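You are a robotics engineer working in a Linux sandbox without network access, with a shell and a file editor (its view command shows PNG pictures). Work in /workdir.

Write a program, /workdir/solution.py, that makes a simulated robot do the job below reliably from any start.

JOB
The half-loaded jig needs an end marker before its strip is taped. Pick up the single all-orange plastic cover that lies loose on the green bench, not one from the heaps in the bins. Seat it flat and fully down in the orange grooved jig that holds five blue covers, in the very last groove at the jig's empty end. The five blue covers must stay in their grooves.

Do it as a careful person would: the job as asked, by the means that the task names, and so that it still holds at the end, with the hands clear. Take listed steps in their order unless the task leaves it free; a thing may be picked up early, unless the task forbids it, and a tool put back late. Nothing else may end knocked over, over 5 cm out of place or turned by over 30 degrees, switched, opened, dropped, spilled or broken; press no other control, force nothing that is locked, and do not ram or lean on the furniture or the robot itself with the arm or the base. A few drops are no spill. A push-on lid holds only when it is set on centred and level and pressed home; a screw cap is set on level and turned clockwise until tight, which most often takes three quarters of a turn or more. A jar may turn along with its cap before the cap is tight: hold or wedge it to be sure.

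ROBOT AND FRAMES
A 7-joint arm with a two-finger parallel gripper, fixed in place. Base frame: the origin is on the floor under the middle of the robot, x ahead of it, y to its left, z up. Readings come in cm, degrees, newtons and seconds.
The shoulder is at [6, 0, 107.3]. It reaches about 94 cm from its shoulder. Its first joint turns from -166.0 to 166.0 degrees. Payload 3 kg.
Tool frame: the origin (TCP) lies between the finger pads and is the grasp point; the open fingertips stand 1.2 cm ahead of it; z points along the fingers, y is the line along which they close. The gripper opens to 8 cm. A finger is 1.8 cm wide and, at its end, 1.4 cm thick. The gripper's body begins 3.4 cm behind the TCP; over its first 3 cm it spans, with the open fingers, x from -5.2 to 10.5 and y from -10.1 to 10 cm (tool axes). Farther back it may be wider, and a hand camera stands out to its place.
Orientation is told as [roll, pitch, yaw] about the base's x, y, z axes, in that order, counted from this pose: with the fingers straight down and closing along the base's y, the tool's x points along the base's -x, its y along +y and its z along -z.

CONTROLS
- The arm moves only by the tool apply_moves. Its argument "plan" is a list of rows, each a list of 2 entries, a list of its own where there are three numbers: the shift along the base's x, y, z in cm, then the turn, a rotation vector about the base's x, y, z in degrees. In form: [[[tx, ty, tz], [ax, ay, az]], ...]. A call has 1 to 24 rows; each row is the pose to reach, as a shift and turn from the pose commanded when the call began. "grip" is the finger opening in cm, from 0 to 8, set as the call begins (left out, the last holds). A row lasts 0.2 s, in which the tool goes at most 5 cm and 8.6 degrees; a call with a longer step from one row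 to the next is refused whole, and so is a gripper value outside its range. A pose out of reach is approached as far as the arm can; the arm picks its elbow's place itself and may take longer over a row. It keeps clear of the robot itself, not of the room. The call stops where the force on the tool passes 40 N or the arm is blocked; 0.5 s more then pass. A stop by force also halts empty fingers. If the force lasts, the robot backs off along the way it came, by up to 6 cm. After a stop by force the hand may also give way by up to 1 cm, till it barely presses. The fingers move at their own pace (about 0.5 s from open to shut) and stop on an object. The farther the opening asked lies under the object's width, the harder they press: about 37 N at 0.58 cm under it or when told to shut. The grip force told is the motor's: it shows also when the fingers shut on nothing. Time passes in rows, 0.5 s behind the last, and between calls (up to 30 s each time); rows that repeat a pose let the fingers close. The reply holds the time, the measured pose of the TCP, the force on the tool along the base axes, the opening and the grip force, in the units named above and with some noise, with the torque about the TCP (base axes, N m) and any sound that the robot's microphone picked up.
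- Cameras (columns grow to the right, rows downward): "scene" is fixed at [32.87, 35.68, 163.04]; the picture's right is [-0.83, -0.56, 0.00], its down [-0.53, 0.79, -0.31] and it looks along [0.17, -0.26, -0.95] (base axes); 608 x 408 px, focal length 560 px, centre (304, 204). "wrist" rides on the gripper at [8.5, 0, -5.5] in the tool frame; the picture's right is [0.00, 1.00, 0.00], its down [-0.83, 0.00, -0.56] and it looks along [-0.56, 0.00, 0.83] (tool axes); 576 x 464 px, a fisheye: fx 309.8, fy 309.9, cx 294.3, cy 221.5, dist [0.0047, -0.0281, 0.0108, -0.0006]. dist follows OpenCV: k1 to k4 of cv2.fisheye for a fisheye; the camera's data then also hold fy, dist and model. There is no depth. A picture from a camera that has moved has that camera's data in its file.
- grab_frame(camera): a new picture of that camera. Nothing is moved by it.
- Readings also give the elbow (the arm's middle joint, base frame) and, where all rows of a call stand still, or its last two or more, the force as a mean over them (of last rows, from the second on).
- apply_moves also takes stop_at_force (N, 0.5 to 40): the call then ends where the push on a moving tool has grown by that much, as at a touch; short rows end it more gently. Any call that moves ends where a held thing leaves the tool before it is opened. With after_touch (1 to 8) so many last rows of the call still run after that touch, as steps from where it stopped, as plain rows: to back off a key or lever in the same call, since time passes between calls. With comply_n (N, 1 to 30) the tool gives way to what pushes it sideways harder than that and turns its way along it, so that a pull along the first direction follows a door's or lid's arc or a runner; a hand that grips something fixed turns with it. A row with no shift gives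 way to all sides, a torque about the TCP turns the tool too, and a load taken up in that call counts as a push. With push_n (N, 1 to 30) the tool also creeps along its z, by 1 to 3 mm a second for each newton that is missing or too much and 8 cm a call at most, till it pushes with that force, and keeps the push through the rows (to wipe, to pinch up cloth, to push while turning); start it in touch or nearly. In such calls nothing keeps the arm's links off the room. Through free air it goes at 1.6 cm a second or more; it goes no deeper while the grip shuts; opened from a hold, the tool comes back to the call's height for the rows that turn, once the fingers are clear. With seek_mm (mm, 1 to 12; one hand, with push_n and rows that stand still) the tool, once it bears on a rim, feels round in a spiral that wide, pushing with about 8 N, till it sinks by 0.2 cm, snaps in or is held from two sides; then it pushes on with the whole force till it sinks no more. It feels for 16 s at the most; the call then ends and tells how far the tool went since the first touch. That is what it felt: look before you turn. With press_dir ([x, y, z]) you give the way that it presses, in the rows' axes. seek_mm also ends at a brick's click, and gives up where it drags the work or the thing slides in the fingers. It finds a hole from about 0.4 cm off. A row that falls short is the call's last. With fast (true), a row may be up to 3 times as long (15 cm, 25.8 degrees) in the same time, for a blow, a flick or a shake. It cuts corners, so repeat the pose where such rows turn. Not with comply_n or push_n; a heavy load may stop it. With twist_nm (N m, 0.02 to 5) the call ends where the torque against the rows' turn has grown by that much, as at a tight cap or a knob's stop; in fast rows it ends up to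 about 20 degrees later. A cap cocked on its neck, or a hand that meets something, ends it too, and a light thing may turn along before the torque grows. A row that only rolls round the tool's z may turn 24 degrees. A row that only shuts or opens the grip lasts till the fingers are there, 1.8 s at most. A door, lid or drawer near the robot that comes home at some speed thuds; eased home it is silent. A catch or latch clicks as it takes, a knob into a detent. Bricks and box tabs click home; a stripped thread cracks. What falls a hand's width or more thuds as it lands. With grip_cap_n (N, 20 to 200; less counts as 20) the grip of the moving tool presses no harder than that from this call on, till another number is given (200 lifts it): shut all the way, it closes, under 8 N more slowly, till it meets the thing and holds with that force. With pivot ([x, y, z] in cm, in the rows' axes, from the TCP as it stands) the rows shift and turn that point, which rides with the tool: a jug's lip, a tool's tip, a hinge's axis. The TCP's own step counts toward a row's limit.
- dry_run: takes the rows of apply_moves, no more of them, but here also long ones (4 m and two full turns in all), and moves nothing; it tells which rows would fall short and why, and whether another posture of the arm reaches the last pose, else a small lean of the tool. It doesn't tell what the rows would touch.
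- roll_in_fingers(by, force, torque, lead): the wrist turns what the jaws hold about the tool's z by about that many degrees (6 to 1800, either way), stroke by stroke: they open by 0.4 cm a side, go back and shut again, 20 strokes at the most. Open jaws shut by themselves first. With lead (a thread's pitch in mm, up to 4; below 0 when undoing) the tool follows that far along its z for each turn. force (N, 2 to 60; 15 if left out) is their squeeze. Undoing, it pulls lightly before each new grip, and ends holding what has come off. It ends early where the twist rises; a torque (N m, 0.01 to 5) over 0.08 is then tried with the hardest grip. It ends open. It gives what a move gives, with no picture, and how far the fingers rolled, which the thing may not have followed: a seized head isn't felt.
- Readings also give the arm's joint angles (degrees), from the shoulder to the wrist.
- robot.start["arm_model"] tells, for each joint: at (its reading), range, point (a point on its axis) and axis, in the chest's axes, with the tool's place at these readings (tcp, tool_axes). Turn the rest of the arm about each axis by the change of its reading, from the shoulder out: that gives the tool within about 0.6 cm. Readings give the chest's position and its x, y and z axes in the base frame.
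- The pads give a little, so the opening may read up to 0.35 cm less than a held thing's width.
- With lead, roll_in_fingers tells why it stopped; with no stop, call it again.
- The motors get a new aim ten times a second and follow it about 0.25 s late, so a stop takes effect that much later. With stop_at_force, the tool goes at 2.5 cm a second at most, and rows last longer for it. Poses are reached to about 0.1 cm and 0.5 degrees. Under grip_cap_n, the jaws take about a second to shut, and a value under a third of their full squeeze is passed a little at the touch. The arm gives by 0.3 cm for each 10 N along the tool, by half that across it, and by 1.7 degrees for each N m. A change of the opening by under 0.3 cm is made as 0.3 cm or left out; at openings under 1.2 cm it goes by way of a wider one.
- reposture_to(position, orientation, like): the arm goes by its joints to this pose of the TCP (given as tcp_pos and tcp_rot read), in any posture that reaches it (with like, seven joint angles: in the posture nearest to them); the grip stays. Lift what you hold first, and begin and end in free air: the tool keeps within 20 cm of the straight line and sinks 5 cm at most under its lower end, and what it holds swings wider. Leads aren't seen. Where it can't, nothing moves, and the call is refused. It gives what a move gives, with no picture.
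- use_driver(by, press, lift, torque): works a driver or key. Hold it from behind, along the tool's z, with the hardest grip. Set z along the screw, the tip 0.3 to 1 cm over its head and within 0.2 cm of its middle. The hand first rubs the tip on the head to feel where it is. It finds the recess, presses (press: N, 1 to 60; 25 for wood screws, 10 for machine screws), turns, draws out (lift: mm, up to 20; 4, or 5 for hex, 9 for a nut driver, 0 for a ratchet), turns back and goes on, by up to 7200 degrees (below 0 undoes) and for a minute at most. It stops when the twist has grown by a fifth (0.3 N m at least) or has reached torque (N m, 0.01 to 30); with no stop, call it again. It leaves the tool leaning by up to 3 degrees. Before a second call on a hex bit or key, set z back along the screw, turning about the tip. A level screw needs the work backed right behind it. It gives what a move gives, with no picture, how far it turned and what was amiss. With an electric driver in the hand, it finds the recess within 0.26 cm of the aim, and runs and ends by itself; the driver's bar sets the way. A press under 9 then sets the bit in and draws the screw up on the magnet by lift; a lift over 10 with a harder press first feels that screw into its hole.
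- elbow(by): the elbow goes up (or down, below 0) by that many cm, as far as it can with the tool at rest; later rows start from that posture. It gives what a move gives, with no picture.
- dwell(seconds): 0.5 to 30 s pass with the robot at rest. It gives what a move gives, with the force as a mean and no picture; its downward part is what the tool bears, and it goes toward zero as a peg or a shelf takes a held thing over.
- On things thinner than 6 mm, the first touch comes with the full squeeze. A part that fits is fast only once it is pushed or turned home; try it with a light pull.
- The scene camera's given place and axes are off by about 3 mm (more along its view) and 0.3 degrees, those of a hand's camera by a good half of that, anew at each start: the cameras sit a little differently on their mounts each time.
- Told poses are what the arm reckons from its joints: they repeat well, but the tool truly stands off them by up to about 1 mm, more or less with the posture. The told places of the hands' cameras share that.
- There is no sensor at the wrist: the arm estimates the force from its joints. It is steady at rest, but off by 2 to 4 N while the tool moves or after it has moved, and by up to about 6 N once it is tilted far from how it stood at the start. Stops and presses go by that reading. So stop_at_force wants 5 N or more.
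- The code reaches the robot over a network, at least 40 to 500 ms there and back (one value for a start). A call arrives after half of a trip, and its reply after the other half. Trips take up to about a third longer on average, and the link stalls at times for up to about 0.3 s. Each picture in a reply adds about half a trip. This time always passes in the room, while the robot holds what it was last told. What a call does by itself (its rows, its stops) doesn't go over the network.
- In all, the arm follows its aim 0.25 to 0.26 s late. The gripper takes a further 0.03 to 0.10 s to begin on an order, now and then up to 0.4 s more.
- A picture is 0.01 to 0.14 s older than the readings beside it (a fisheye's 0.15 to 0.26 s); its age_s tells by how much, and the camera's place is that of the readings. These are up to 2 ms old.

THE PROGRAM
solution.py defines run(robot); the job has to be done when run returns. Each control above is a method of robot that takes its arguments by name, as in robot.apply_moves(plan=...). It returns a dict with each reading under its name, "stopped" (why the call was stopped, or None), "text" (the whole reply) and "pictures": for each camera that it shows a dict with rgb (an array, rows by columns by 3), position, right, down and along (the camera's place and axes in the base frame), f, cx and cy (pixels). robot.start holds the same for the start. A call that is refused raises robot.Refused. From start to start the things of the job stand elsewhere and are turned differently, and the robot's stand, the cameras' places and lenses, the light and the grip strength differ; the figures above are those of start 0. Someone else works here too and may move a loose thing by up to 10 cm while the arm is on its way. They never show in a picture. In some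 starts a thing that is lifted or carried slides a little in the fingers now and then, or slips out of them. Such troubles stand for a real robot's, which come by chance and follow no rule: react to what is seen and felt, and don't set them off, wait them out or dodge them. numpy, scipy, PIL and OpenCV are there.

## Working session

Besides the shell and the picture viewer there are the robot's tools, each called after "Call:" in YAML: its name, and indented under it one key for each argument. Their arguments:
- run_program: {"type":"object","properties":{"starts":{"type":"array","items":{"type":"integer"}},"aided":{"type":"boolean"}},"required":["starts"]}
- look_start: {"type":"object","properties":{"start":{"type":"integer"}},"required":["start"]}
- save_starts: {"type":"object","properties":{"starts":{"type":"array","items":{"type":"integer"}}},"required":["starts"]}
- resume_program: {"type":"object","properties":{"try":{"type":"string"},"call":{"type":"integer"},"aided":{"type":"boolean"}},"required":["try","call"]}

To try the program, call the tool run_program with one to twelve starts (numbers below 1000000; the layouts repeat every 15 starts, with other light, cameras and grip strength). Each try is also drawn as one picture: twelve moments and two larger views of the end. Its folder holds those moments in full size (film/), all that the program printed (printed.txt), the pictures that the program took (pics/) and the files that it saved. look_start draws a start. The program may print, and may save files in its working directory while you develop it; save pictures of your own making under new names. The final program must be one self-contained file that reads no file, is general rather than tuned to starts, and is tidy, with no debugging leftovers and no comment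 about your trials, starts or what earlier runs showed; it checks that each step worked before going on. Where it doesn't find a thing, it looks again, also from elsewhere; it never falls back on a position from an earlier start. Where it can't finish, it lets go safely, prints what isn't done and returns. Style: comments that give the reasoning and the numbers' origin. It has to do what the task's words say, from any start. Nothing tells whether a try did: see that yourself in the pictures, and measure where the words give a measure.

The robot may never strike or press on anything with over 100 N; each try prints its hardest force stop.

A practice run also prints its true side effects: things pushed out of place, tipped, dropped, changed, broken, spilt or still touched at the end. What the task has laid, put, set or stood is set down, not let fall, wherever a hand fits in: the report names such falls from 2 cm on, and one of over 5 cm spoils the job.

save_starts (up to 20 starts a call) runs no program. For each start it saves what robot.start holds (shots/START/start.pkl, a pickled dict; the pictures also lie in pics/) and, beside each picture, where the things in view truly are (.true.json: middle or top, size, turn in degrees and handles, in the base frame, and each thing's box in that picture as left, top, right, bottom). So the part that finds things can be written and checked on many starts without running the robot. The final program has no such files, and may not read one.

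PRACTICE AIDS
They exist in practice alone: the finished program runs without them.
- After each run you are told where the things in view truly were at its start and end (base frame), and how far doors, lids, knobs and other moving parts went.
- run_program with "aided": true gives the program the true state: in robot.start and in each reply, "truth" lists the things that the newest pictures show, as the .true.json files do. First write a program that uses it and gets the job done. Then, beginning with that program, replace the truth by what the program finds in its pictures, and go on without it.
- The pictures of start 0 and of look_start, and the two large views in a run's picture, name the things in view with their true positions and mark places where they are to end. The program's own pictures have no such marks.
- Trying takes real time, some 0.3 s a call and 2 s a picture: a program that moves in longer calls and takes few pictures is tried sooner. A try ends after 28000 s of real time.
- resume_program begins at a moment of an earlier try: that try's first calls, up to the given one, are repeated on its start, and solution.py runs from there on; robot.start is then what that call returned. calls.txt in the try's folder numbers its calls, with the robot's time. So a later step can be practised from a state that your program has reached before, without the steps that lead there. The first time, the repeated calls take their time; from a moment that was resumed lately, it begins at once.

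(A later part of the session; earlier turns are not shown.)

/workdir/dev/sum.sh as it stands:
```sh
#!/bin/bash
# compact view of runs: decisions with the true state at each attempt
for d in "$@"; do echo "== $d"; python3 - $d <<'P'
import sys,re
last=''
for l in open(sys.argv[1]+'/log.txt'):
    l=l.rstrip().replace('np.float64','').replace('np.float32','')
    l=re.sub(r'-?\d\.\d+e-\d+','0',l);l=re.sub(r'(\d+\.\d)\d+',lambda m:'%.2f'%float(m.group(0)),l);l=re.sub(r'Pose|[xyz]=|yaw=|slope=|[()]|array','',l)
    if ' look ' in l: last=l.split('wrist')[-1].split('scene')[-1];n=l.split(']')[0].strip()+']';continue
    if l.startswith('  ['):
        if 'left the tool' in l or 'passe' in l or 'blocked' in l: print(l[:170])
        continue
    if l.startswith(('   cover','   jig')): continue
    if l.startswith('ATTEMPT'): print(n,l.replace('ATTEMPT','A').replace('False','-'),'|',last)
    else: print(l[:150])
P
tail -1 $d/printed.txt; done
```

Call:
run_program:
  starts: [5,21,26,27]
  aided: true

```text
start 5: the program ran to its end; ended at 806 s after 478 calls; force stops 1, the hardest at 40 N; side effects: none; picture: runs/016_start5/film.png
truly, at the start (base frame, cm): filmless cover middle [40.0, 65.6, 76.2], turned 5.0 degrees; tenth groove of jig 2 top [19.1, 68.1, 77.3], turned 55.0 degrees; batch ticket pad middle [-12.0, 66.0, 76.4], turned -3.0 degrees; batch ticket pad middle [-11.0, 78.0, 76.4], turned 4.0 degrees
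truly, at the end (base frame, cm): filmless cover middle [16.4, 68.7, 76.2], turned 59.0 degrees; tenth groove of jig 2 top [18.5, 67.6, 77.3], turned 59.0 degrees; plastic cover middle [28.1, 82.4, 84.2], turned 8.0 degrees; plastic cover middle [26.8, 83.4, 83.7], turned -95.0 degrees; plastic cover middle [27.4, 82.9, 83.2], turned -66.0 degrees; plastic cover middle [26.3, 81.5, 82.6], turned 137.0 degrees; plastic cover middle [26.7, 80.6, 82.2], turned -173.0 degrees; plastic cover middle [30.2, 83.3, 82.9], turned -128.0 degrees; plastic cover middle [28.3, 84.2, 83.1], turned -68.0 degrees; plastic cover middle [29.3, 81.9, 81.9], turned -96.0 degrees; plastic cover middle [25.7, 83.8, 82.4], turned 148.0 degrees; plastic cover middle [29.3, 83.8, 82.5], turned -159.0 degrees; plastic cover middle [20.8, 81.6, 81.9], turned -176.0 degrees; plastic cover middle [24.8, 85.8, 82.7], turned -61.0 degrees; plastic cover middle [18.9, 84.0, 82.4], turned 31.0 degrees; plastic cover middle [27.3, 85.9, 81.9], turned 41.0 degrees
Not done: the loose orange cover was not found

start 21: the program ran to its end; ended at 774 s after 406 calls; force stops 9, the hardest at 40 N; side effects: none; picture: runs/016_start21/film.png
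truly, at the start (base frame, cm): filmless cover middle [41.0, 63.2, 76.2], turned 170.0 degrees; tenth groove of jig 2 top [14.1, 68.1, 77.3], turned 55.0 degrees; plastic cover middle [25.1, 60.7, 77.6], turned 55.0 degrees; plastic cover middle [23.9, 61.5, 77.6], turned 55.0 degrees; plastic cover middle [22.7, 62.3, 77.6], turned 55.0 degrees; plastic cover middle [21.3, 63.0, 77.6], turned 55.0 degrees; plastic cover middle [20.3, 64.1, 77.6], turned 55.0 degrees; grooved jig number 2 middle [19.6, 64.3, 76.8], turned 55.0 degrees; plastic cover middle [21.7, 80.6, 82.2], turned -173.0 degrees; plastic cover middle [21.3, 81.5, 82.6], turned 137.0 degrees; plastic cover middle [23.1, 82.4, 84.2], turned 8.0 degrees; plastic cover middle [15.8, 81.6, 81.9], turned -176.0 degrees; plastic cover middle [24.3, 81.9, 81.9], turned -96.0 degrees; plastic cover middle [22.4, 82.9, 83.2], turned -66.0 degrees; plastic cover middle [21.8, 83.4, 83.7], turned -95.0 degrees; plastic cover middle [25.2, 83.3, 82.9], turned -128.0 degrees
truly, at the end (base frame, cm): filmless cover middle [14.3, 68.4, 77.6], turned -125.0 degrees; tenth groove of jig 2 top [14.4, 68.5, 77.3], turned 56.0 degrees; plastic cover middle [23.1, 82.4, 84.2], turned 8.0 degrees; plastic cover middle [20.6, 64.4, 77.6], turned 57.0 degrees; plastic cover middle [21.7, 80.6, 82.2], turned -173.0 degrees; plastic cover middle [21.3, 81.5, 82.6], turned 137.0 degrees; plastic cover middle [21.6, 63.3, 77.6], turned 56.0 degrees; plastic cover middle [15.8, 81.6, 81.9], turned -176.0 degrees; plastic cover middle [22.9, 62.6, 77.6], turned 57.0 degrees; plastic cover middle [21.8, 83.4, 83.7], turned -95.0 degrees; grooved jig number 2 middle [19.9, 64.7, 76.8], turned 56.0 degrees; plastic cover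 middle [22.4, 82.9, 83.2], turned -66.0 degrees; plastic cover middle [24.1, 61.8, 77.6], turned 57.0 degrees; plastic cover middle [25.4, 61.0, 77.6], turned 56.0 degrees; plastic cover middle [24.3, 81.9, 81.9], turned -96.0 degrees; plastic cover middle [20.7, 83.8, 82.4], turned 148.0 degrees
Done: the orange cover is seated in the last groove, the five blue ones are in theirs.

start 26: the program ran to its end; ended at 261 s after 158 calls; force stops 4, the hardest at 40 N; side effects: none; picture: runs/016_start26/film.png
truly, at the start (base frame, cm): filmless cover middle [31.4, 58.5, 76.2], turned 159.0 degrees; tenth groove of jig 2 top [9.1, 63.1, 77.3], turned 55.0 degrees; plastic cover middle [16.3, 58.0, 77.6], turned 55.0 degrees; plastic cover middle [17.7, 57.3, 77.6], turned 55.0 degrees; plastic cover middle [18.9, 56.5, 77.6], turned 55.0 degrees; plastic cover middle [15.3, 59.1, 77.6], turned 55.0 degrees; plastic cover middle [20.1, 55.7, 77.6], turned 55.0 degrees; grooved jig number 2 middle [14.6, 59.3, 76.8], turned 55.0 degrees; plastic cover middle [16.7, 75.6, 82.2], turned -173.0 degrees; plastic cover middle [10.8, 76.6, 81.9], turned -176.0 degrees; plastic cover middle [16.3, 76.5, 82.6], turned 137.0 degrees; plastic cover middle [18.1, 77.4, 84.2], turned 8.0 degrees; plastic cover middle [17.4, 77.9, 83.2], turned -66.0 degrees; plastic cover middle [16.8, 78.4, 83.7], turned -95.0 degrees; plastic cover middle [8.9, 79.0, 82.4], turned 31.0 degrees; plastic cover middle [19.3, 76.9, 81.9], turned -96.0 degrees
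truly, at the end (base frame, cm): filmless cover middle [9.1, 63.1, 77.6], turned -125.0 degrees; tenth groove of jig 2 top [9.1, 63.1, 77.3], turned 55.0 degrees; plastic cover middle [15.3, 59.1, 77.6], turned 55.0 degrees; plastic cover middle [18.1, 77.4, 84.2], turned 8.0 degrees; plastic cover middle [16.3, 58.0, 77.6], turned 55.0 degrees; plastic cover middle [16.6, 75.6, 82.2], turned -173.0 degrees; plastic cover middle [16.3, 76.5, 82.6], turned 136.0 degrees; plastic cover middle [17.7, 57.3, 77.6], turned 55.0 degrees; grooved jig number 2 middle [14.5, 59.4, 76.8], turned 55.0 degrees; plastic cover middle [10.7, 76.6, 81.9], turned -176.0 degrees; plastic cover middle [16.8, 78.4, 83.7], turned -95.0 degrees; plastic cover middle [18.9, 56.5, 77.6], turned 55.0 degrees; plastic cover middle [17.3, 77.9, 83.2], turned -67.0 degrees; plastic cover middle [20.1, 55.7, 77.6], turned 55.0 degrees; plastic cover middle [19.3, 76.8, 81.9], turned -96.0 degrees; plastic cover middle [8.9, 79.0, 82.4], turned 31.0 degrees
Done: the orange cover is seated in the last groove, the five blue ones are in theirs.

start 27: the program ran to its end; ended at 304 s after 173 calls; force stops 4, the hardest at 40 N; side effects: none; picture: runs/016_start27/film.png
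truly, at the start (base frame, cm): filmless cover middle [34.4, 58.8, 76.2], turned -61.0 degrees; tenth groove of jig 2 top [14.1, 63.1, 77.3], turned 55.0 degrees; plastic cover middle [20.3, 59.1, 77.6], turned 55.0 degrees; plastic cover middle [21.3, 58.0, 77.6], turned 55.0 degrees; plastic cover middle [22.7, 57.3, 77.6], turned 55.0 degrees; grooved jig number 2 middle [19.6, 59.3, 76.8], turned 55.0 degrees; plastic cover middle [23.9, 56.5, 77.6], turned 55.0 degrees; plastic cover middle [25.1, 55.7, 77.6], turned 55.0 degrees; batch ticket pad middle [-17.0, 61.0, 76.4], turned -3.0 degrees; plastic cover middle [15.8, 76.6, 81.9], turned -176.0 degrees; plastic cover middle [13.9, 79.0, 82.4], turned 31.0 degrees; plastic cover middle [21.7, 75.6, 82.2], turned -173.0 degrees; plastic cover middle [21.3, 76.5, 82.6], turned 137.0 degrees
truly, at the end (base frame, cm): filmless cover middle [14.0, 63.2, 77.6], turned -125.0 degrees; tenth groove of jig 2 top [14.0, 63.2, 77.3], turned 56.0 degrees; plastic cover middle [20.2, 59.2, 77.6], turned 56.0 degrees; plastic cover middle [23.1, 77.4, 84.2], turned 8.0 degrees; plastic cover middle [21.2, 58.1, 77.6], turned 56.0 degrees; plastic cover middle [21.7, 75.6, 82.2], turned -173.0 degrees; plastic cover middle [21.3, 76.5, 82.6], turned 137.0 degrees; plastic cover middle [22.6, 57.4, 77.6], turned 56.0 degrees; grooved jig number 2 middle [19.5, 59.4, 76.8], turned 56.0 degrees; plastic cover middle [15.8, 76.6, 81.9], turned -176.0 degrees; plastic cover middle [21.8, 78.4, 83.7], turned -95.0 degrees; plastic cover middle [23.8, 56.6, 77.6], turned 56.0 degrees; plastic cover middle [22.4, 77.9, 83.2], turned -66.0 degrees; plastic cover middle [25.0, 55.7, 77.6], turned 56.0 degrees; plastic cover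 middle [24.3, 76.9, 81.9], turned -96.0 degrees; plastic cover middle [13.9, 79.0, 82.4], turned 31.0 degrees
Done: the orange cover is seated in the last groove, the five blue ones are in theirs.
```

```bash
cd /workdir; dev/sum.sh runs/016_*
```

```text
== runs/016_start21
[7] A 40.89, 63.17, 76.31, 169.22, 0.0 on_jig - room 6.83 79.22 down - blocked - |  T [41.0, 63.2, 76.2] y170 t0 z[76.0, 76.5] rel11.4,-24.8
INJECT 1 [ 5.89 -5.15] -42.04
[30] A 16.54, 72.48, 76.41, 150.52, 0.0 on_jig - room -0.04 60.52 down - blocked - |  T [16.6, 72.6, 76.2] y151 t0 z[76.0, 76.5] rel5.1,0.4
   DRAG 17.76, 71.79, 0, 60.0, 0.0, [ 8., -3.]
  [34] t=57 [19.89, 71.04, 77.72] [0.1, 0.2, 60.1] F [0.4, 3.1, 3.0] w 0.0 0.2 {'push_n': 7.0} stopped in row 8: the force on the tool passed its limit at  []
[40] A 17.42, 72.28, 76.41, 151.36, 0.0 on_jig - room -0.22 61.36 down - blocked - |  T [17.5, 72.4, 76.2] y151 t0 z[76.0, 76.5] rel5.5,-0.4
   DRAG 19.27, 71.28, 0, 70.0, 0.0, [ 8., -3.]
  [44] t=80 [20.5, 70.87, 77.74] [0.2, 0.0, 70.2] F [0.7, 0.1, -0.3] w 0.0 0.2 {'push_n': 7.0} stopped in row 5: the force on the tool passed its limit at  []
[50] A 17.93, 72.36, 76.41, 148.34, 0.0 on_jig - room -0.34 58.34 down - blocked - |  T [18.0, 72.4, 76.2] y148 t0 z[76.0, 76.5] rel5.7,-0.8
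   DRAG 19.72, 71.26, 0, 70.0, 0.0, [ 7., -3.]
  [54] t=102 [20.88, 70.87, 77.75] [0.1, -0.2, 70.2] F [-0.3, 1.6, 1.4] w 0.0 0.1 {'push_n': 7.0} stopped in row 6: the force on the tool passed its limit at  []
[60] A 18.59, 72.23, 76.41, 147.92, 0.0 on_jig - room -0.10 57.92 down - blocked - |  T [18.6, 72.3, 76.2] y148 t0 z[76.0, 76.5] rel6.0,-1.4
   DRAG 20.37, 71.12, 0, 100.0, 0.0, [ 6., -3.]
  [64] t=125 [23.52, 69.56, 77.72] [0.2, -0.2, 100.1] F [-2.0, -1.6, 2.3] w 0.02 0.9 {'push_n': 7.0} stopped in row 12: the force on the tool passed its limit at []
[70] A 20.54, 71.78, 76.41, 144.26, 0.0 on_jig - room -0.46 54.26 down - blocked - |  T [20.6, 71.9, 76.2] y144 t0 z[76.0, 76.5] rel6.8,-3.3
   DRAG 22.25, 70.55, 0, 110.0, 0.0, [ 4., -3.]
[80] A 22.21, 70.94, 76.41, 140.62, 0.0 on_jig - room -0.64 50.62 down - blocked - |  T [22.2, 71.1, 76.2] y141 t0 z[76.0, 76.5] rel7.0,-5.0
   DRAG 22.75, 70.50, 0, 110.0, 0.0, [ 4., -3.]
[90] A 24.12, 69.62, 76.41, 140.53, 0.0 on_jig - room 0.62 50.53 down - blocked - |  T [24.2, 69.7, 76.2] y141 t0 z[76.0, 76.5] rel7.0,-7.5
INJECT 2 [ 3.27 -8.16] -48.26
[113] A 21.32, 72.83, 76.44, -172.66, 0.0 on_jig - room -1.3 97.34 down - blocked - |  T [21.4, 72.9, 76.2] y-172 t0 z[76.0, 76.5] rel8.1,-3.4
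   DRAG 19.33, 71.87, 0, 60.0, 0.0, [ 8., -3.]
[124] A 24.19, 72.26, 76.44, -169.58, 0.0 on_jig - room -1.3 100.42 down - blocked - |  T [24.2, 72.3, 76.2] y-169 t0 z[76.0, 76.5] rel9.1,-6.0
   DRAG 24.32, 71.57, 0, 120.0, 0.0, [ 5., -3.]
  [128] t=251 [27.13, 69.88, 77.24] [-0.2, -0.3, 120.2] F [-2.0, 1.1, 2.2] w 0.0 0.2 {'push_n': 7.0} stopped in row 10: the force on the tool passed its limit at []
[134] A 25.09, 71.86, 76.44, -170.11, 0.0 on_jig - room -1.0 99.89 down - blocked - |  T [25.4, 72.0, 76.2] y-171 t0 z[76.0, 76.5] rel9.6,-7.2
   DRAG 25.90, 71.29, 0, 130.0, 0.0, [ 5., -2.]
  [138] t=270 [26.57, 71.12, 77.72] [-0.2, 0.0, 130.0] F [0.4, -0.5, 0.2] w 0.0 0.1 {'push_n': 7.0} stopped in row 4: the force on the tool passed its limit at  []
[144] A 25.69, 71.86, 76.44, -170.84, 0.0 on_jig - room -1.0 99.16 down - blocked - |  T [25.7, 71.9, 76.2] y-171 t0 z[76.0, 76.5] rel9.6,-7.5
   DRAG 25.80, 71.17, 0, 130.0, 0.0, [ 4., -3.]
[154] A 27.05, 70.94, 76.44, -173.37, 0.0 on_jig - room -0.40 96.63 down - blocked - |  T [27.2, 71.0, 76.2] y-173 t0 z[76.0, 76.5] rel9.7,-9.2
   DRAG 27.74, 71.02, 0, 140.0, 0.0, [ 3., -1.]
[164] A 28.42, 70.57, 76.44, -173.64, 0.0 on_jig - room 0.56 96.36 down - blocked - |  T [28.6, 70.6, 76.2] y-173 t0 z[76.0, 76.5] rel10.2,-10.6
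INJECT 3 [ 4.56 -1.04] -15.84
   inspect 14.71, 68.55, 77.80, 78.0, 0.0 [ 6.39 -0.81]
[189] A 14.71, 68.55, 77.80, 78.0, 0.0 on_jig True room -1.0 168.0 down - blocked - |  T [14.7, 68.7, 77.8] y-101 t180 z[77.6, 78.1] rel0.8,-0.2
   DRAG 14.71, 68.55, 0, 40.0, 0.0, [-1., -1.]
   inspect 13.79, 67.55, 77.81, 75.0, 0.0 [6.57 0.52]
[203] A 13.79, 67.55, 77.81, 75.0, 0.0 on_jig True room 0.32 165.0 down - blocked - |  T [13.7, 67.7, 77.8] y-101 t180 z[77.6, 78.1] rel-0.6,0.1
   held 13.20, 68.32, 80.83, 235.78, -1.84 [0.22 0.13] 0.34
[222] A 28.48, 70.25, 76.41, -163.33, 0.0 on_jig - room -2.2 196.67 down True blocked - |  Told [13.4, 68.5, 80.8] y-115 t176 z[80.4, 81.3] rel-0.6,0.8
   DRAG 28.48, 70.25, 0, 70.0, 0.0, [ 6., -1.]
  [226] t=436 [29.84, 70.08, 77.75] [0.1, -0.1, 69.8] F [-0.6, 1.0, 1.0] w 0.0 0.0 {'push_n': 7.0} stopped in row 6: the force on the tool passed its limit at  []
[232] A 29.05, 70.41, 76.41, -162.92, 0.0 on_jig - room -2.2 197.08 down True blocked - |  T [29.1, 70.5, 76.2] y-163 t180 z[76.0, 76.5] rel9.9,-11.1
   DRAG 29.05, 70.41, 0, 70.0, 0.0, [ 3., -5.]
[242] A 30.02, 68.99, 76.41, -162.57, 0.0 on_jig - room -2.2 197.43 down True blocked - |  Told [29.1, 70.5, 76.2] y-163 t180 z[76.0, 76.5] rel9.9,-11.1
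   DRAG 30.02, 68.99, 0, 60.0, 0.0, [ 3., -3.]
[250] A 29.96, 69.01, 76.41, -163.03, 0.0 on_jig - room -2.2 196.97 down True blocked - |  Told [29.1, 70.5, 76.2] y-163 t180 z[76.0, 76.5] rel9.9,-11.1
   DRAG 29.96, 69.01, 0, 60.0, 0.0, [ 4., -2.]
[260] A 31.75, 68.41, 76.41, -163.42, 0.0 on_jig - room -0.94 196.58 down True blocked - |  Told [29.1, 70.5, 76.2] y-163 t180 z[76.0, 76.5] rel9.9,-11.1
   DRAG 31.75, 68.41, 0, 60.0, 0.0, [3., 0.]
  [264] t=529 [32.47, 68.58, 77.7] [0.0, 0.0, 60.0] F [0.2, 0.7, -0.5] w 0.0 0.2 {'push_n': 7.0} stopped in row 4: the force on the tool passed its limit at  []
[270] A 32.14, 68.56, 76.41, -162.47, 0.0 on_jig - room -0.94 197.53 down True blocked - |  T [32.2, 68.6, 76.2] y-163 t180 z[76.0, 76.5] rel10.0,-14.7
   DRAG 32.14, 68.56, 0, 60.0, 0.0, [ 0., -3.]
[280] A 32.10, 67.03, 76.41, -161.50, 0.0 on_jig - room 0.32 198.50 down True blocked - |  T [32.2, 67.2, 76.2] y-161 t180 z[76.0, 76.5] rel8.9,-15.5
[301] A 31.70, 66.07, 76.40, -161.56, 0.0 on_jig - room -0.49 108.44 down - blocked - |  T [31.8, 66.2, 76.2] y-162 t180 z[76.0, 76.5] rel7.8,-15.7
   DRAG 31.70, 66.07, 0, 60.0, 0.0, [0., 3.]
  [305] t=606 [31.79, 66.87, 77.71] [-0.3, 0.3, 59.9] F [1.8, 0.0, 1.1] w 0.02 0.6 {'push_n': 7.0} stopped in row 4: the force on the tool passed its limit at  []
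[311] A 31.76, 66.40, 76.40, -161.62, 0.0 on_jig - room -0.17 108.38 down - blocked - |  T [31.9, 66.5, 76.2] y-162 t180 z[76.0, 76.5] rel8.1,-15.6
   DRAG 31.76, 66.40, 0, 0.0, 0.0, [3., 0.]
[321] A 33.08, 66.51, 76.40, -161.50, 0.0 on_jig - room 0.65 108.50 down - blocked - |  T [33.1, 66.6, 76.2] y-161 t180 z[76.0, 76.5] rel8.9,-16.6
   held 13.53, 68.94, 80.70, 235.71, 2.24 [ 0.02 -0.00] -0.26
[346] A 32.96, 66.54, 76.37, -161.45, 0.0 on_jig - room 1.10 198.55 down True blocked - |  Told [13.4, 69.0, 80.6] y-124 t178 z[80.3, 81.0] rel-0.1,1.1
[373] A 33.16, 67.46, 76.40, -161.17, 0.0 on_jig - room 1.46 108.83 down - blocked - |  T [33.3, 67.5, 76.2] y-161 t0 z[76.0, 76.5] rel9.7,-16.2
   held 13.42, 68.94, 80.96, 237.12, -2.47 [ 0.04 -0.00 ] 1.12
   inspect None None
   PRESS 1.60 0.23
   inspect None None
Done: the orange cover is seated in the last groove, the five blue ones are in theirs.
== runs/016_start26
[7] A 31.42, 58.55, 76.23, 158.42, 0.0 on_jig - room 3.38 68.42 down - blocked - |  T [31.4, 58.5, 76.2] y159 t0 z[76.0, 76.5] rel9.0,-20.9
INJECT 1 [ -1.42 -10.31] -15.97
[30] A 21.73, 66.92, 76.41, -141.46, 0.0 on_jig - room -0.04 128.54 down - blocked - |  T [21.7, 66.9, 76.2] y-141 t0 z[76.0, 76.5] rel10.3,-8.1
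   DRAG 20.64, 66.04, 0, 130.0, 0.0, [ 4., -2.]
  [34] t=52 [22.53, 65.1, 77.73] [0.0, -0.3, 129.5] F [1.6, -1.0, -1.4] w 0.0 0.0 {'push_n': 7.0} stopped in row 7: the force on the tool passed its limit at  []
[40] A 22.50, 66.61, 76.41, -140.29, 0.0 on_jig - room 0.20 129.71 down - blocked - |  T [22.4, 66.6, 76.2] y-141 t0 z[76.0, 76.5] rel10.5,-8.9
INJECT 2 [-4.00 -8.79] 56.66
[62] A 22.92, 64.49, 76.38, 111.92, 0.0 on_jig - room -2.2 201.92 down - blocked - |  T [22.9, 64.5, 76.2] y-68 t0 z[76.0, 76.5] rel9.1,-10.5
   DRAG 22.92, 64.49, 0, 60.0, 0.0, [ 5., -3.]
  [66] t=106 [26.09, 62.58, 77.68] [0.3, 0.4, 59.9] F [-0.5, -1.2, 2.9] w 0.02 0.2 {'push_n': 7.0} stopped in row 12: the force on the tool passed its limit at []
[72] A 24.42, 63.66, 76.38, 113.72, 0.0 on_jig - room -1.90 203.72 down - blocked - |  T [24.3, 63.7, 76.2] y-66 t0 z[76.0, 76.5] rel9.2,-12.1
   DRAG 24.42, 63.66, 0, 60.0, 0.0, [ 2., -3.]
[82] A 25.60, 62.15, 76.38, 114.24, 0.0 on_jig - room -0.22 204.24 down - blocked - |  T [25.5, 62.2, 76.2] y-66 t0 z[76.0, 76.5] rel8.7,-14.0
   DRAG 25.60, 62.15, 0, 50.0, 0.0, [ 0., -3.]
  [86] t=152 [25.65, 60.95, 77.71] [0.0, 0.1, 50.1] F [-1.7, -0.6, 2.8] w 0.0 0.0 {'push_n': 7.0} stopped in row 6: the force on the tool passed its limit at  []
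[92] A 25.56, 61.48, 76.38, 114.16, 0.0 on_jig - room 0.38 204.16 down - blocked - |  T [25.5, 61.5, 76.2] y-66 t0 z[76.0, 76.5] rel8.1,-14.4
INJECT 3 [ 0.05 -8.74] -24.68
[115] A 19.61, 66.43, 76.37, -150.57, 0.0 on_jig - room -0.15 119.43 down - blocked - |  T [19.6, 66.5, 76.2] y-150 t0 z[76.0, 76.5] rel8.8,-6.7
   DRAG 17.78, 65.40, 0, 110.0, 0.0, [ 6., -1.]
  [119] t=206 [19.61, 65.05, 77.72] [0.3, -0.3, 110.1] F [-1.8, -1.1, 3.3] w 0.0 0.0 {'push_n': 7.0} stopped in row 7: the force on the tool passed its limit at  []
[125] A 20.64, 66.34, 76.37, -149.64, 0.0 on_jig - room 0.20 120.36 down - blocked - |  T [20.6, 66.4, 76.2] y-150 t0 z[76.0, 76.5] rel9.3,-7.5
   held 8.33, 63.70, 80.79, 235.87, -0.87 [0.08 0.01] 0.48
   inspect 9.12, 63.01, 77.88, 54.0, 0.0 [6.55 0.01 ]
   PRESS 1.60 0.22
   inspect 9.14, 63.00, 77.87, 54.0, 0.0 [6.55 0.01]
Done: the orange cover is seated in the last groove, the five blue ones are in theirs.
== runs/016_start27
[7] A 34.52, 58.62, 76.41, 118.87, 0.0 on_jig - room 2.54 208.87 down - blocked - |  T [34.4, 58.8, 76.2] y-61 t0 z[76.0, 76.5] rel8.1,-19.1
INJECT 1 [ 8.28 -2.09] -86.54
   inspect 14.38, 65.73, 78.04, 147.0, 0.0 [ 8.10 -2.45]
[32] A 14.38, 65.73, 78.04, 147.0, 0.0 on_jig True room 0.68 57.00 down - blocked - |  T [14.3, 65.9, 77.8] y148 t0 z[77.6, 78.1] rel2.4,1.4
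INJECT 2 [-6.78 -8.02] -2.95
[48] A 29.90, 61.72, 76.36, 54.75, 0.0 on_jig - room -1.33 144.75 down - blocked - |  T [29.8, 61.9, 76.2] y-126 t0 z[76.0, 76.5] rel7.8,-13.8
   DRAG 29.90, 61.72, 0, 70.0, 0.0, [1., 3.]
  [52] t=89 [30.13, 62.54, 77.65] [-0.2, 0.2, 70.3] F [0.8, 0.3, 2.2] w 0.0 0.0 {'push_n': 7.0} stopped in row 4: the force on the tool passed its limit at  []
[58] A 29.94, 62.04, 76.36, 54.92, 0.0 on_jig - room -1.05 144.92 down - blocked - |  T [29.9, 62.2, 76.2] y-125 t0 z[76.0, 76.5] rel8.1,-13.7
   DRAG 29.94, 62.04, 0, 80.0, 0.0, [1., 3.]
  [62] t=110 [30.27, 62.86, 77.66] [0.2, 0.1, 80.2] F [-0.2, -2.5, 0.7] w 0.0 0.0 {'push_n': 7.0} stopped in row 4: the force on the tool passed its limit at  []
[68] A 30.10, 62.14, 76.36, 54.93, 0.0 on_jig - room -0.87 144.93 down - blocked - |  T [30.1, 62.4, 76.2] y-125 t0 z[76.0, 76.5] rel8.3,-13.8
   DRAG 30.10, 62.14, 0, 70.0, 0.0, [0., 3.]
  [72] t=131 [30.13, 63.19, 77.65] [0.0, 0.2, 69.9] F [-1.7, -2.0, 0.7] w 0.0 0.1 {'push_n': 7.0} stopped in row 5: the force on the tool passed its limit at  []
[78] A 30.24, 62.59, 76.36, 54.76, 0.0 on_jig - room -0.42 144.76 down - blocked - |  T [30.1, 62.8, 76.2] y-125 t0 z[76.0, 76.5] rel8.7,-13.6
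   DRAG 30.24, 62.59, 0, 60.0, 0.0, [3., 1.]
  [82] t=152 [31.24, 63.08, 77.66] [0.3, 0.2, 59.9] F [-0.4, -2.1, 0.4] w 0.0 0.2 {'push_n': 7.0} stopped in row 5: the force on the tool passed its limit at  []
[88] A 30.48, 62.75, 76.36, 54.75, 0.0 on_jig - room -0.15 144.75 down - blocked - |  T [30.5, 62.9, 76.2] y-125 t0 z[76.0, 76.5] rel9.0,-13.8
   DRAG 30.48, 62.75, 0, 60.0, 0.0, [3., 0.]
[98] A 31.73, 62.96, 76.36, 54.71, 0.0 on_jig - room 0.73 144.71 down - blocked - |  T [31.7, 63.2, 76.2] y-125 t0 z[76.0, 76.5] rel9.9,-14.7
INJECT 3 [-5.78 -8.51] 52.15
[120] A 29.36, 62.76, 76.39, 108.47, 0.0 on_jig - room -1.3 198.47 down - blocked - |  T [29.2, 62.9, 76.2] y-72 t0 z[76.0, 76.5] rel8.3,-12.8
   DRAG 29.36, 62.76, 0, 60.0, 0.0, [ 2., -3.]
[130] A 30.18, 61.65, 76.39, 108.63, 0.0 on_jig - room -0.04 198.63 down - blocked - |  T [30.1, 61.8, 76.2] y-71 t0 z[76.0, 76.5] rel7.8,-14.1
   DRAG 30.18, 61.65, 0, 60.0, 0.0, [ 0., -3.]
[140] A 30.04, 59.81, 76.39, 107.00, 0.0 on_jig - room 1.28 197.00 down - blocked - |  T [30.0, 60.0, 76.2] y-73 t0 z[76.0, 76.5] rel6.3,-15.1
   held 13.37, 63.39, 81.00, 235.06, 1.56 [0.07 0.07] -0.53
   inspect 14.18, 62.91, 78.02, 54.0, 0.0 [ 6.55 -0.02]
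   PRESS 1.61 0.20
   inspect 14.19, 62.90, 78.02, 57.0, 0.0 [ 6.55  -0.02]
Done: the orange cover is seated in the last groove, the five blue ones are in theirs.
== runs/016_start5
[7] A 40.29, 65.55, 76.27, -175.48, 0.0 on_jig - room 2.28 94.52 down - blocked - |  T [40.0, 65.6, 76.2] y5 t0 z[76.0, 76.5] rel9.9,-18.6
INJECT 1 [-7.10 -7.68] 26.33
[29] A 35.43, 66.31, 76.43, 81.80, 0.0 on_jig - room 0.02 171.80 down - blocked - |  T [35.2, 66.5, 76.2] y82 t0 z[76.0, 76.5] rel7.9,-14.1
  [44] t=63 [35.35, 66.37, 86.68] [-0.1, -0.1, 171.4] F [0.3, 1.0, 0.1] w 1.03 0.1 {} stopped in row 3: the held thing left the tool; the commande ['heard: thud']
INJECT 2 [ -0.91 -10.37] -0.55
[52] A 35.72, 69.04, 76.41, 78.54, 0.0 on_jig - room 1.27 168.54 down - blocked - |  T [35.4, 69.2, 76.2] y-101 t180 z[76.0, 76.5] rel10.3,-12.7
INJECT 3 [ 1.49 -6.99] 79.12
[76] A 27.70, 70.61, 76.39, 135.27, 0.0 on_jig - room -1.54 225.27 down - blocked - |  T [27.3, 70.7, 76.2] y-45 t180 z[76.0, 76.5] rel6.8,-5.2
   DRAG 28.20, 70.12, 0, 100.0, 0.0, [ 6., -4.]
[86] A 30.75, 69.16, 76.39, 134.14, 0.0 on_jig - room -0.40 224.14 down - blocked - |  T [30.4, 69.3, 76.2] y-45 t180 z[76.0, 76.5] rel7.5,-8.6
   DRAG 30.75, 69.16, 0, 60.0, 0.0, [ 3., -3.]
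[96] A 32.47, 67.59, 76.39, 135.01, 0.0 on_jig - room 1.28 225.01 down - blocked - |  T [32.1, 67.7, 76.2] y-45 t180 z[76.0, 76.5] rel7.1,-10.9
   held 18.76, 68.58, 81.37, 238.40, -7.41 [-0.14   0.23] 2.88
   inspect 19.05, 68.18, 78.03, 60.0, 0.0 [7.05 0.01 ]
   PRESS 1.58 0.49
   inspect 19.44, 68.19, 78.00, 54.0, 0.0 [ 6.72 -0.22]
[130] A 19.44, 68.19, 78.00, 54.0, 0.0 on_jig True room -0.04 144.0 down - blocked - |  T [19.0, 68.4, 77.7] y-125 t166 z[77.3, 78.1] rel0.2,0.3
   DRAG 19.44, 68.19, 0, 40.0, 0.0, [ 0., -1.]
   inspect 19.14, 67.71, 78.00, 54.0, 0.0 [6.74 0.25]
[144] A 19.14, 67.71, 78.00, 54.0, 0.0 on_jig True room 0.26 144.0 down - blocked - |  T [18.8, 67.9, 77.7] y-124 t169 z[77.4, 78.1] rel-0.3,0.2
   held 18.40, 68.54, 80.94, 234.99, 1.92 [-0.03 -0.17] -0.58
   inspect 19.82, 68.08, 77.97, 54.0, 0.0 [ 6.36 -0.10]
   PRESS 1.59 0.44
   inspect 19.92, 68.31, 78.02, 54.0, 0.0 [ 6.40  -0.32]
[172] A 19.92, 68.31, 78.02, 54.0, 0.0 on_jig True room -0.46 144.0 down - blocked - |  T [19.5, 68.4, 77.7] y-126 t166 z[77.3, 78.1] rel0.3,-0.2
   DRAG 19.92, 68.31, 0, 40.0, 0.0, [-1., -1.]
   inspect 19.55, 67.89, 78.02, 54.0, 0.0 [6.41 0.15]
[186] A 19.55, 67.89, 78.02, 54.0, 0.0 on_jig True room -0.28 144.0 down - blocked - |  T [19.2, 68.0, 77.7] y-125 t167 z[77.3, 78.1] rel-0.2,-0.2
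   DRAG 19.55, 67.89, 0, 30.0, 0.0, [ 0., -1.]
   inspect 19.49, 67.06, 78.01, 54.0, 0.0 [6.02 0.85]
[200] A 19.49, 67.06, 78.01, 54.0, 0.0 on_jig True room 0.32 144.0 down - blocked - |  T [19.2, 67.2, 77.8] y-126 t180 z[77.6, 78.1] rel-0.9,-0.6
   held 18.55, 68.82, 80.86, 234.31, -0.02 [-0.04 -0.12] -0.24
   inspect 19.75, 67.87, 78.02, 54.0, 0.0 [6.24 0.02]
   inspect 19.74, 67.84, 78.01, 54.0, 0.0 [6.24 0.02]
[224] A 19.74, 67.84, 78.01, 54.0, 0.0 on_jig True room -0.34 144.0 down - blocked - |  T [19.4, 68.1, 77.7] y-125 t164 z[77.3, 78.2] rel0.0,-0.4
   DRAG 19.74, 67.84, 0, 30.0, 0.0, [ 0., -1.]
   inspect 19.67, 67.34, 78.02, 54.0, 0.0 [6.03 0.49]
[238] A 19.67, 67.34, 78.02, 54.0, 0.0 on_jig True room 0.02 144.0 down - blocked - |  T [19.4, 67.5, 77.8] y-125 t180 z[77.6, 78.1] rel-0.5,-0.7
   held 18.56, 68.75, 80.84, 234.09, 0.52 [-0.03 -0.06] -0.50
   inspect 19.85, 68.19, 78.01, 54.0, 0.0 [ 6.36 -0.09]
   PRESS 1.58 0.46
   inspect 19.83, 68.19, 78.01, 54.0, 0.0 [ 6.36 -0.09]
[266] A 19.83, 68.19, 78.01, 54.0, 0.0 on_jig True room -0.64 144.0 down - blocked - |  T [19.4, 68.4, 77.7] y-126 t166 z[77.3, 78.1] rel0.1,-0.1
   DRAG 19.83, 68.19, 0, 40.0, 0.0, [-1., -1.]
   inspect 19.55, 67.95, 77.99, 54.0, 0.0 [6.41 0.13]
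[280] A 19.55, 67.95, 77.99, 54.0, 0.0 on_jig True room -0.70 144.0 down - blocked - |  T [19.2, 68.1, 77.7] y-125 t166 z[77.3, 78.1] rel-0.1,-0.2
   DRAG 19.55, 67.95, 0, 30.0, 0.0, [ 0., -1.]
   inspect 19.33, 67.07, 78.02, 54.0, 0.0 [6.05 0.98]
[294] A 19.33, 67.07, 78.02, 54.0, 0.0 on_jig True room 0.26 144.0 down - blocked - |  T [19.1, 67.2, 77.8] y-126 t180 z[77.6, 78.1] rel-0.9,-0.6
   held 18.58, 68.87, 80.80, 234.35, 0.11 [-0.06 -0.02 ] -0.26
  [305] t=544 [19.44, 68.16, 81.53] [0.1, -0.1, 144.9] F [-0.7, -0.3, 1.0] w 1.51 0.0 {} stopped in row 3: the held thing left the tool; the commande []
   inspect 16.28, 68.31, 76.62, 72.0, 0.0 [9.29  1.70]
[313] A 16.28, 68.31, 76.62, 72.0, 0.0 on_jig - room -0.22 162.0 down - blocked - |  T [17.1, 68.9, 77.3] y100 t26 z[75.8, 78.9] rel-0.7,2.0
   DRAG 15.62, 68.53, 0, 140.0, 0.0, [-3., -2.]
   inspect 16.14, 68.29, 76.59, 72.00, 0.0 [9.38 1.77]
[327] A 16.14, 68.29, 76.59, 72.00, 0.0 on_jig - room -0.94 162.00 down - blocked - |  T [17.0, 69.0, 77.3] y99 t23 z[75.8, 78.7] rel-0.6,2.1
   DRAG 16.79, 70.29, 0, 110.0, 0.0, [-3., -2.]
   inspect 15.71, 68.65, 76.59, 69.00, 0.0 [9.87 1.29]
[341] A 15.71, 68.65, 76.59, 69.00, 0.0 on_jig - room -0.94 159.0 down - blocked - |  T [16.5, 68.6, 77.3] y96 t24 z[75.8, 78.8] rel-0.9,2.3
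   DRAG 15.71, 68.65, 0, 130.0, 0.0, [-3., -2.]
   inspect 16.25, 69.42, 76.53, 72.0, 0.0 [9.91 0.33]
[355] A 16.25, 69.42, 76.53, 72.0, 0.0 on_jig - room -1.78 162.0 down - blocked - |  T [16.7, 69.0, 77.2] y94 t20 z[75.9, 78.5] rel-0.3,2.3
   DRAG 16.25, 69.42, 0, 120.0, 0.0, [-3., -3.]
   inspect 15.77, 68.53, 76.59, 66.0, 0.0 [9.77 0.78]
[369] A 15.77, 68.53, 76.59, 66.0, 0.0 on_jig - room -0.94 156.0 down - blocked - |  T [16.4, 68.3, 77.2] y92 t21 z[75.9, 78.6] rel-0.6,2.1
   DRAG 15.77, 68.53, 0, 130.0, 0.0, [-3., -2.]
  [372] t=655 [15.8, 68.54, 78.95] [-0.2, 0.1, 129.9] F [0.1, 0.9, 0.7] w 0.0 0.0 {'stop_at_force': 8.0} stopped in row 4: the force on the tool passed its limit at  []
   inspect 16.10, 68.57, 76.58, 66.00, 0.0 [9.48 0.57]
[380] A 16.10, 68.57, 76.58, 66.00, 0.0 on_jig - room -1.6 156.00 down - blocked - |  T [16.7, 68.4, 77.3] y92 t25 z[75.8, 78.7] rel-0.4,1.9
   DRAG 15.46, 68.85, 0, 130.0, 0.0, [-3., -2.]
   inspect 14.58, 68.63, 76.60, 60.00, 0.0 [10.80  1.22]
[394] A 14.58, 68.63, 76.60, 60.00, 0.0 on_jig - room -0.94 150.00 down - blocked - |  T [16.1, 68.4, 77.6] y89 t88 z[75.8, 79.4] rel-0.6,2.5
   DRAG 14.58, 68.63, 0, 120.0, 0.0, [-2., -3.]
   inspect 15.64, 68.30, 76.58, 57.00, 0.0 [9.74 0.95]
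[405] A 15.64, 68.30, 76.58, 57.00, 0.0 on_jig - room -0.88 147.00 down - blocked - |  T [16.5, 68.5, 77.2] y82 t20 z[75.9, 78.5] rel-0.3,2.2
   DRAG 15.25, 67.72, 0, 140.0, 0.0, [-3., -2.]
   inspect 15.89, 68.30, 76.59, 60.00, 0.0 [9.55 0.82]
[419] A 15.89, 68.30, 76.59, 60.00, 0.0 on_jig - room -0.94 150.0 down - blocked - |  T [16.8, 68.8, 77.1] y80 t19 z[75.9, 78.4] rel0.1,2.1
   DRAG 15.28, 68.65, 0, 130.0, 0.0, [-3., -2.]
   inspect 15.99, 68.73, 76.59, 60.00, 0.0 [9.68 0.36]
[433] A 15.99, 68.73, 76.59, 60.00, 0.0 on_jig - room -1.36 150.00 down - blocked - |  T [16.8, 69.0, 77.1] y80 t17 z[75.9, 78.3] rel0.3,2.2
   DRAG 15.64, 68.13, 0, 140.0, 0.0, [-4., -2.]
   inspect 16.35, 68.84, 76.60, 66.00, 0.0 [9.45 0.08]
[444] A 16.35, 68.84, 76.60, 66.00, 0.0 on_jig - room -1.78 156.00 down - blocked - |  T [17.1, 69.2, 77.1] y80 t25 z[75.8, 78.5] rel0.7,2.0
   DRAG 15.71, 69.12, 0, 120.0, 0.0, [-4., -2.]
   inspect None None
   inspect None None
Not done: the loose orange cover was not found
```

```bash
cd /workdir; wc -l src/*.py; cat src/10_head.py src/30_hand.py
```

```text
   37 src/10_head.py
  403 src/20_vision.py
   92 src/25_room.py
  101 src/30_hand.py
  421 src/40_job.py
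 1054 total
"""Seat the loose orange cover in the last groove of the half-loaded jig.

The jig and the cover are found by colour and size in top views made from the camera
pictures. The cover is taken by its two ends, since a pinch across its boat-shaped
width rolls it over, and is carried low. Over the jig, cover and groove are measured in
one and the same wrist picture, so that the camera's mounting error cancels. Heights
that matter are felt by a light touch. Whatever goes amiss, the cover is sought anew
and the next step is chosen from how it lies.

Units: cm, degrees, newtons. A yaw is a turn about the base's z.
"""
from dataclasses import dataclass, replace
from functools import cached_property

import cv2
import numpy as np
from scipy.ndimage import gaussian_filter1d
from scipy.optimize import least_squares
from scipy.spatial.transform import Rotation

# The parts and the workplace, as measured.
BENCH_Z = 76.0          # nominal; refined from the jig's apparent size and by touch
COVER_L, COVER_W, COVER_H = 6.2, 1.3, 0.5
COVER_RIM = 0.38        # flat on top and boat-shaped below: widest this far above its keel
JIG_L, JIG_W, JIG_H = 16.8, 7.2, 1.6
GROOVE_DEPTH, PITCH = 0.3, 1.48
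GROOVES = (np.arange(10) - 4.5) * PITCH   # along the jig, from the blue end to the empty one
BLUE_COUNT = 5
BIN_H = 7.5

# The hand, from its data sheet.
TIP = 1.2               # the fingertips stand this far ahead of the TCP
FINGER_W, FINGER_T = 1.8, 1.4
SHOULDER = np.array([6.0, 0.0])
REACH = 79.0            # of the 94 cm, what is left at bench height with the fingers down


# ---------------------------------------------------------------- the arm

class Hand:
    """Moves in absolute poses, light touches, the grip and the cameras."""

    def __init__(self, robot):
        self.robot = robot
        self.state = robot.start
        self.roll_range = robot.start["arm_model"]["range"][6]
        self.gains = {name: white_balance(picture) for name, picture in robot.start["pictures"].items()}
        # Rows count from the commanded pose, so that is kept here, with the yaw unwrapped.
        self.position = np.array(self.state["tcp_pos"], float)
        self.angles = np.array(self.state["tcp_rot"], float)

    @property
    def yaw(self):
        return self.angles[2]

    @property
    def measured(self):
        return np.array(self.state["tcp_pos"], float)

    @property
    def opening(self):
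        return self.state["width"]

    def look(self, camera="wrist"):
        picture = self.robot.grab_frame(camera=camera)["pictures"][camera]
        return View(picture, self.gains[camera])

    def reachable_yaw(self, xy, yaw):
        """This yaw give or take full turns, as the last joint can hold it at xy; or None.

        With the fingers down, that joint reads the arm's bearing less the yaw.
        """
        def bearing(point):
            return np.degrees(np.arctan2(*(point[:2] - SHOULDER)[::-1]))

        joint = self.state["joint angles"][6] + wrap(bearing(xy) - bearing(self.position))
        nearest = self.yaw + wrap(yaw - self.yaw)
        for option in (nearest, nearest - 360, nearest + 360):
            if self.roll_range[0] + 12 < joint - (option - self.yaw) < self.roll_range[1] - 12:
                return option
        return None

    def move(self, position, yaw=None, pitch=0.0, step=4.0, **options):
        """Go there on a straight line, `step` cm to a row. False if it did not get there."""
        start = np.concatenate([self.position, self.angles])
        goal = np.concatenate([position, [0.0, pitch, self.yaw if yaw is None else yaw]])
        span = goal - start
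        # The limits are 5 cm and 8.6 degrees to a row, and 24 rows to a call.
        count = int(np.ceil(max(np.linalg.norm(span[:3]) / step, np.linalg.norm(span[3:]) / 7.5, 1)))
        poses = [start + span * (i + 1) / count for i in range(count)]
        poses.append(goal)   # a row at rest, so that a picture taken next is sharp and current
        for first in range(0, len(poses), 22):
            chunk = poses[first:first + 22]
            back = Rotation.from_euler("xyz", self.angles, degrees=True).inv()
            plan = [[(pose[:3] - self.position).tolist(),
                     (Rotation.from_euler("xyz", pose[3:], degrees=True) * back).as_rotvec(degrees=True).tolist()]
                    for pose in chunk]
            self.state = self.robot.apply_moves(plan=plan, **options)
            # A pose out of reach ends a call without a stop being told.
            if self.state["stopped"] or np.linalg.norm(self.measured - chunk[-1][:3]) > 0.8:
                self.adopt_stop(span[:3])
                return False
            self.position, self.angles = chunk[-1][:3], chunk[-1][3:]
        return True

    def adopt_stop(self, way):
        """After a stop the commanded pose is the measured one, or its foot on the rows' line."""
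        if "row's line" in (self.state["stopped"] or "") and way.any():
            self.position = self.position + way * ((self.measured - self.position) @ way) / (way @ way)
        else:
            self.position = self.measured
        turn = np.array(self.state["tcp_rot"], float)
        self.angles = self.angles + wrap(turn - self.angles)

    def to_height(self, z, **options):
        return self.move(np.append(self.position[:2], z), pitch=self.angles[1], **options)

    def feel_down(self, lowest):
        """Sink at 3 mm/s until something is touched. Gives the TCP's height there, or None."""
        # 6 N lies just above the 2 to 4 N by which the force reading errs in motion.
        if self.to_height(lowest, step=0.06, stop_at_force=6.0):
            return None
        return self.measured[2]

    def wipe(self, xy):
        """Slide there while bearing down lightly, whatever the height does, then lift off."""
        self.move(np.append(xy, self.position[2]), pitch=self.angles[1], step=0.4, push_n=7.0)
        self.position = self.measured   # the push has set the height
        self.to_height(self.position[2] + 2.0, step=1.0)
        self.position = self.measured

    def grip(self, opening):
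        """Set the fingers and give them the 0.5 s stroke and up to 0.5 s of delay."""
        self.state = self.robot.apply_moves(plan=[[[0, 0, 0], [0, 0, 0]]] * 4, grip=opening)
        if self.state["stopped"]:
            self.adopt_stop(np.zeros(3))
```

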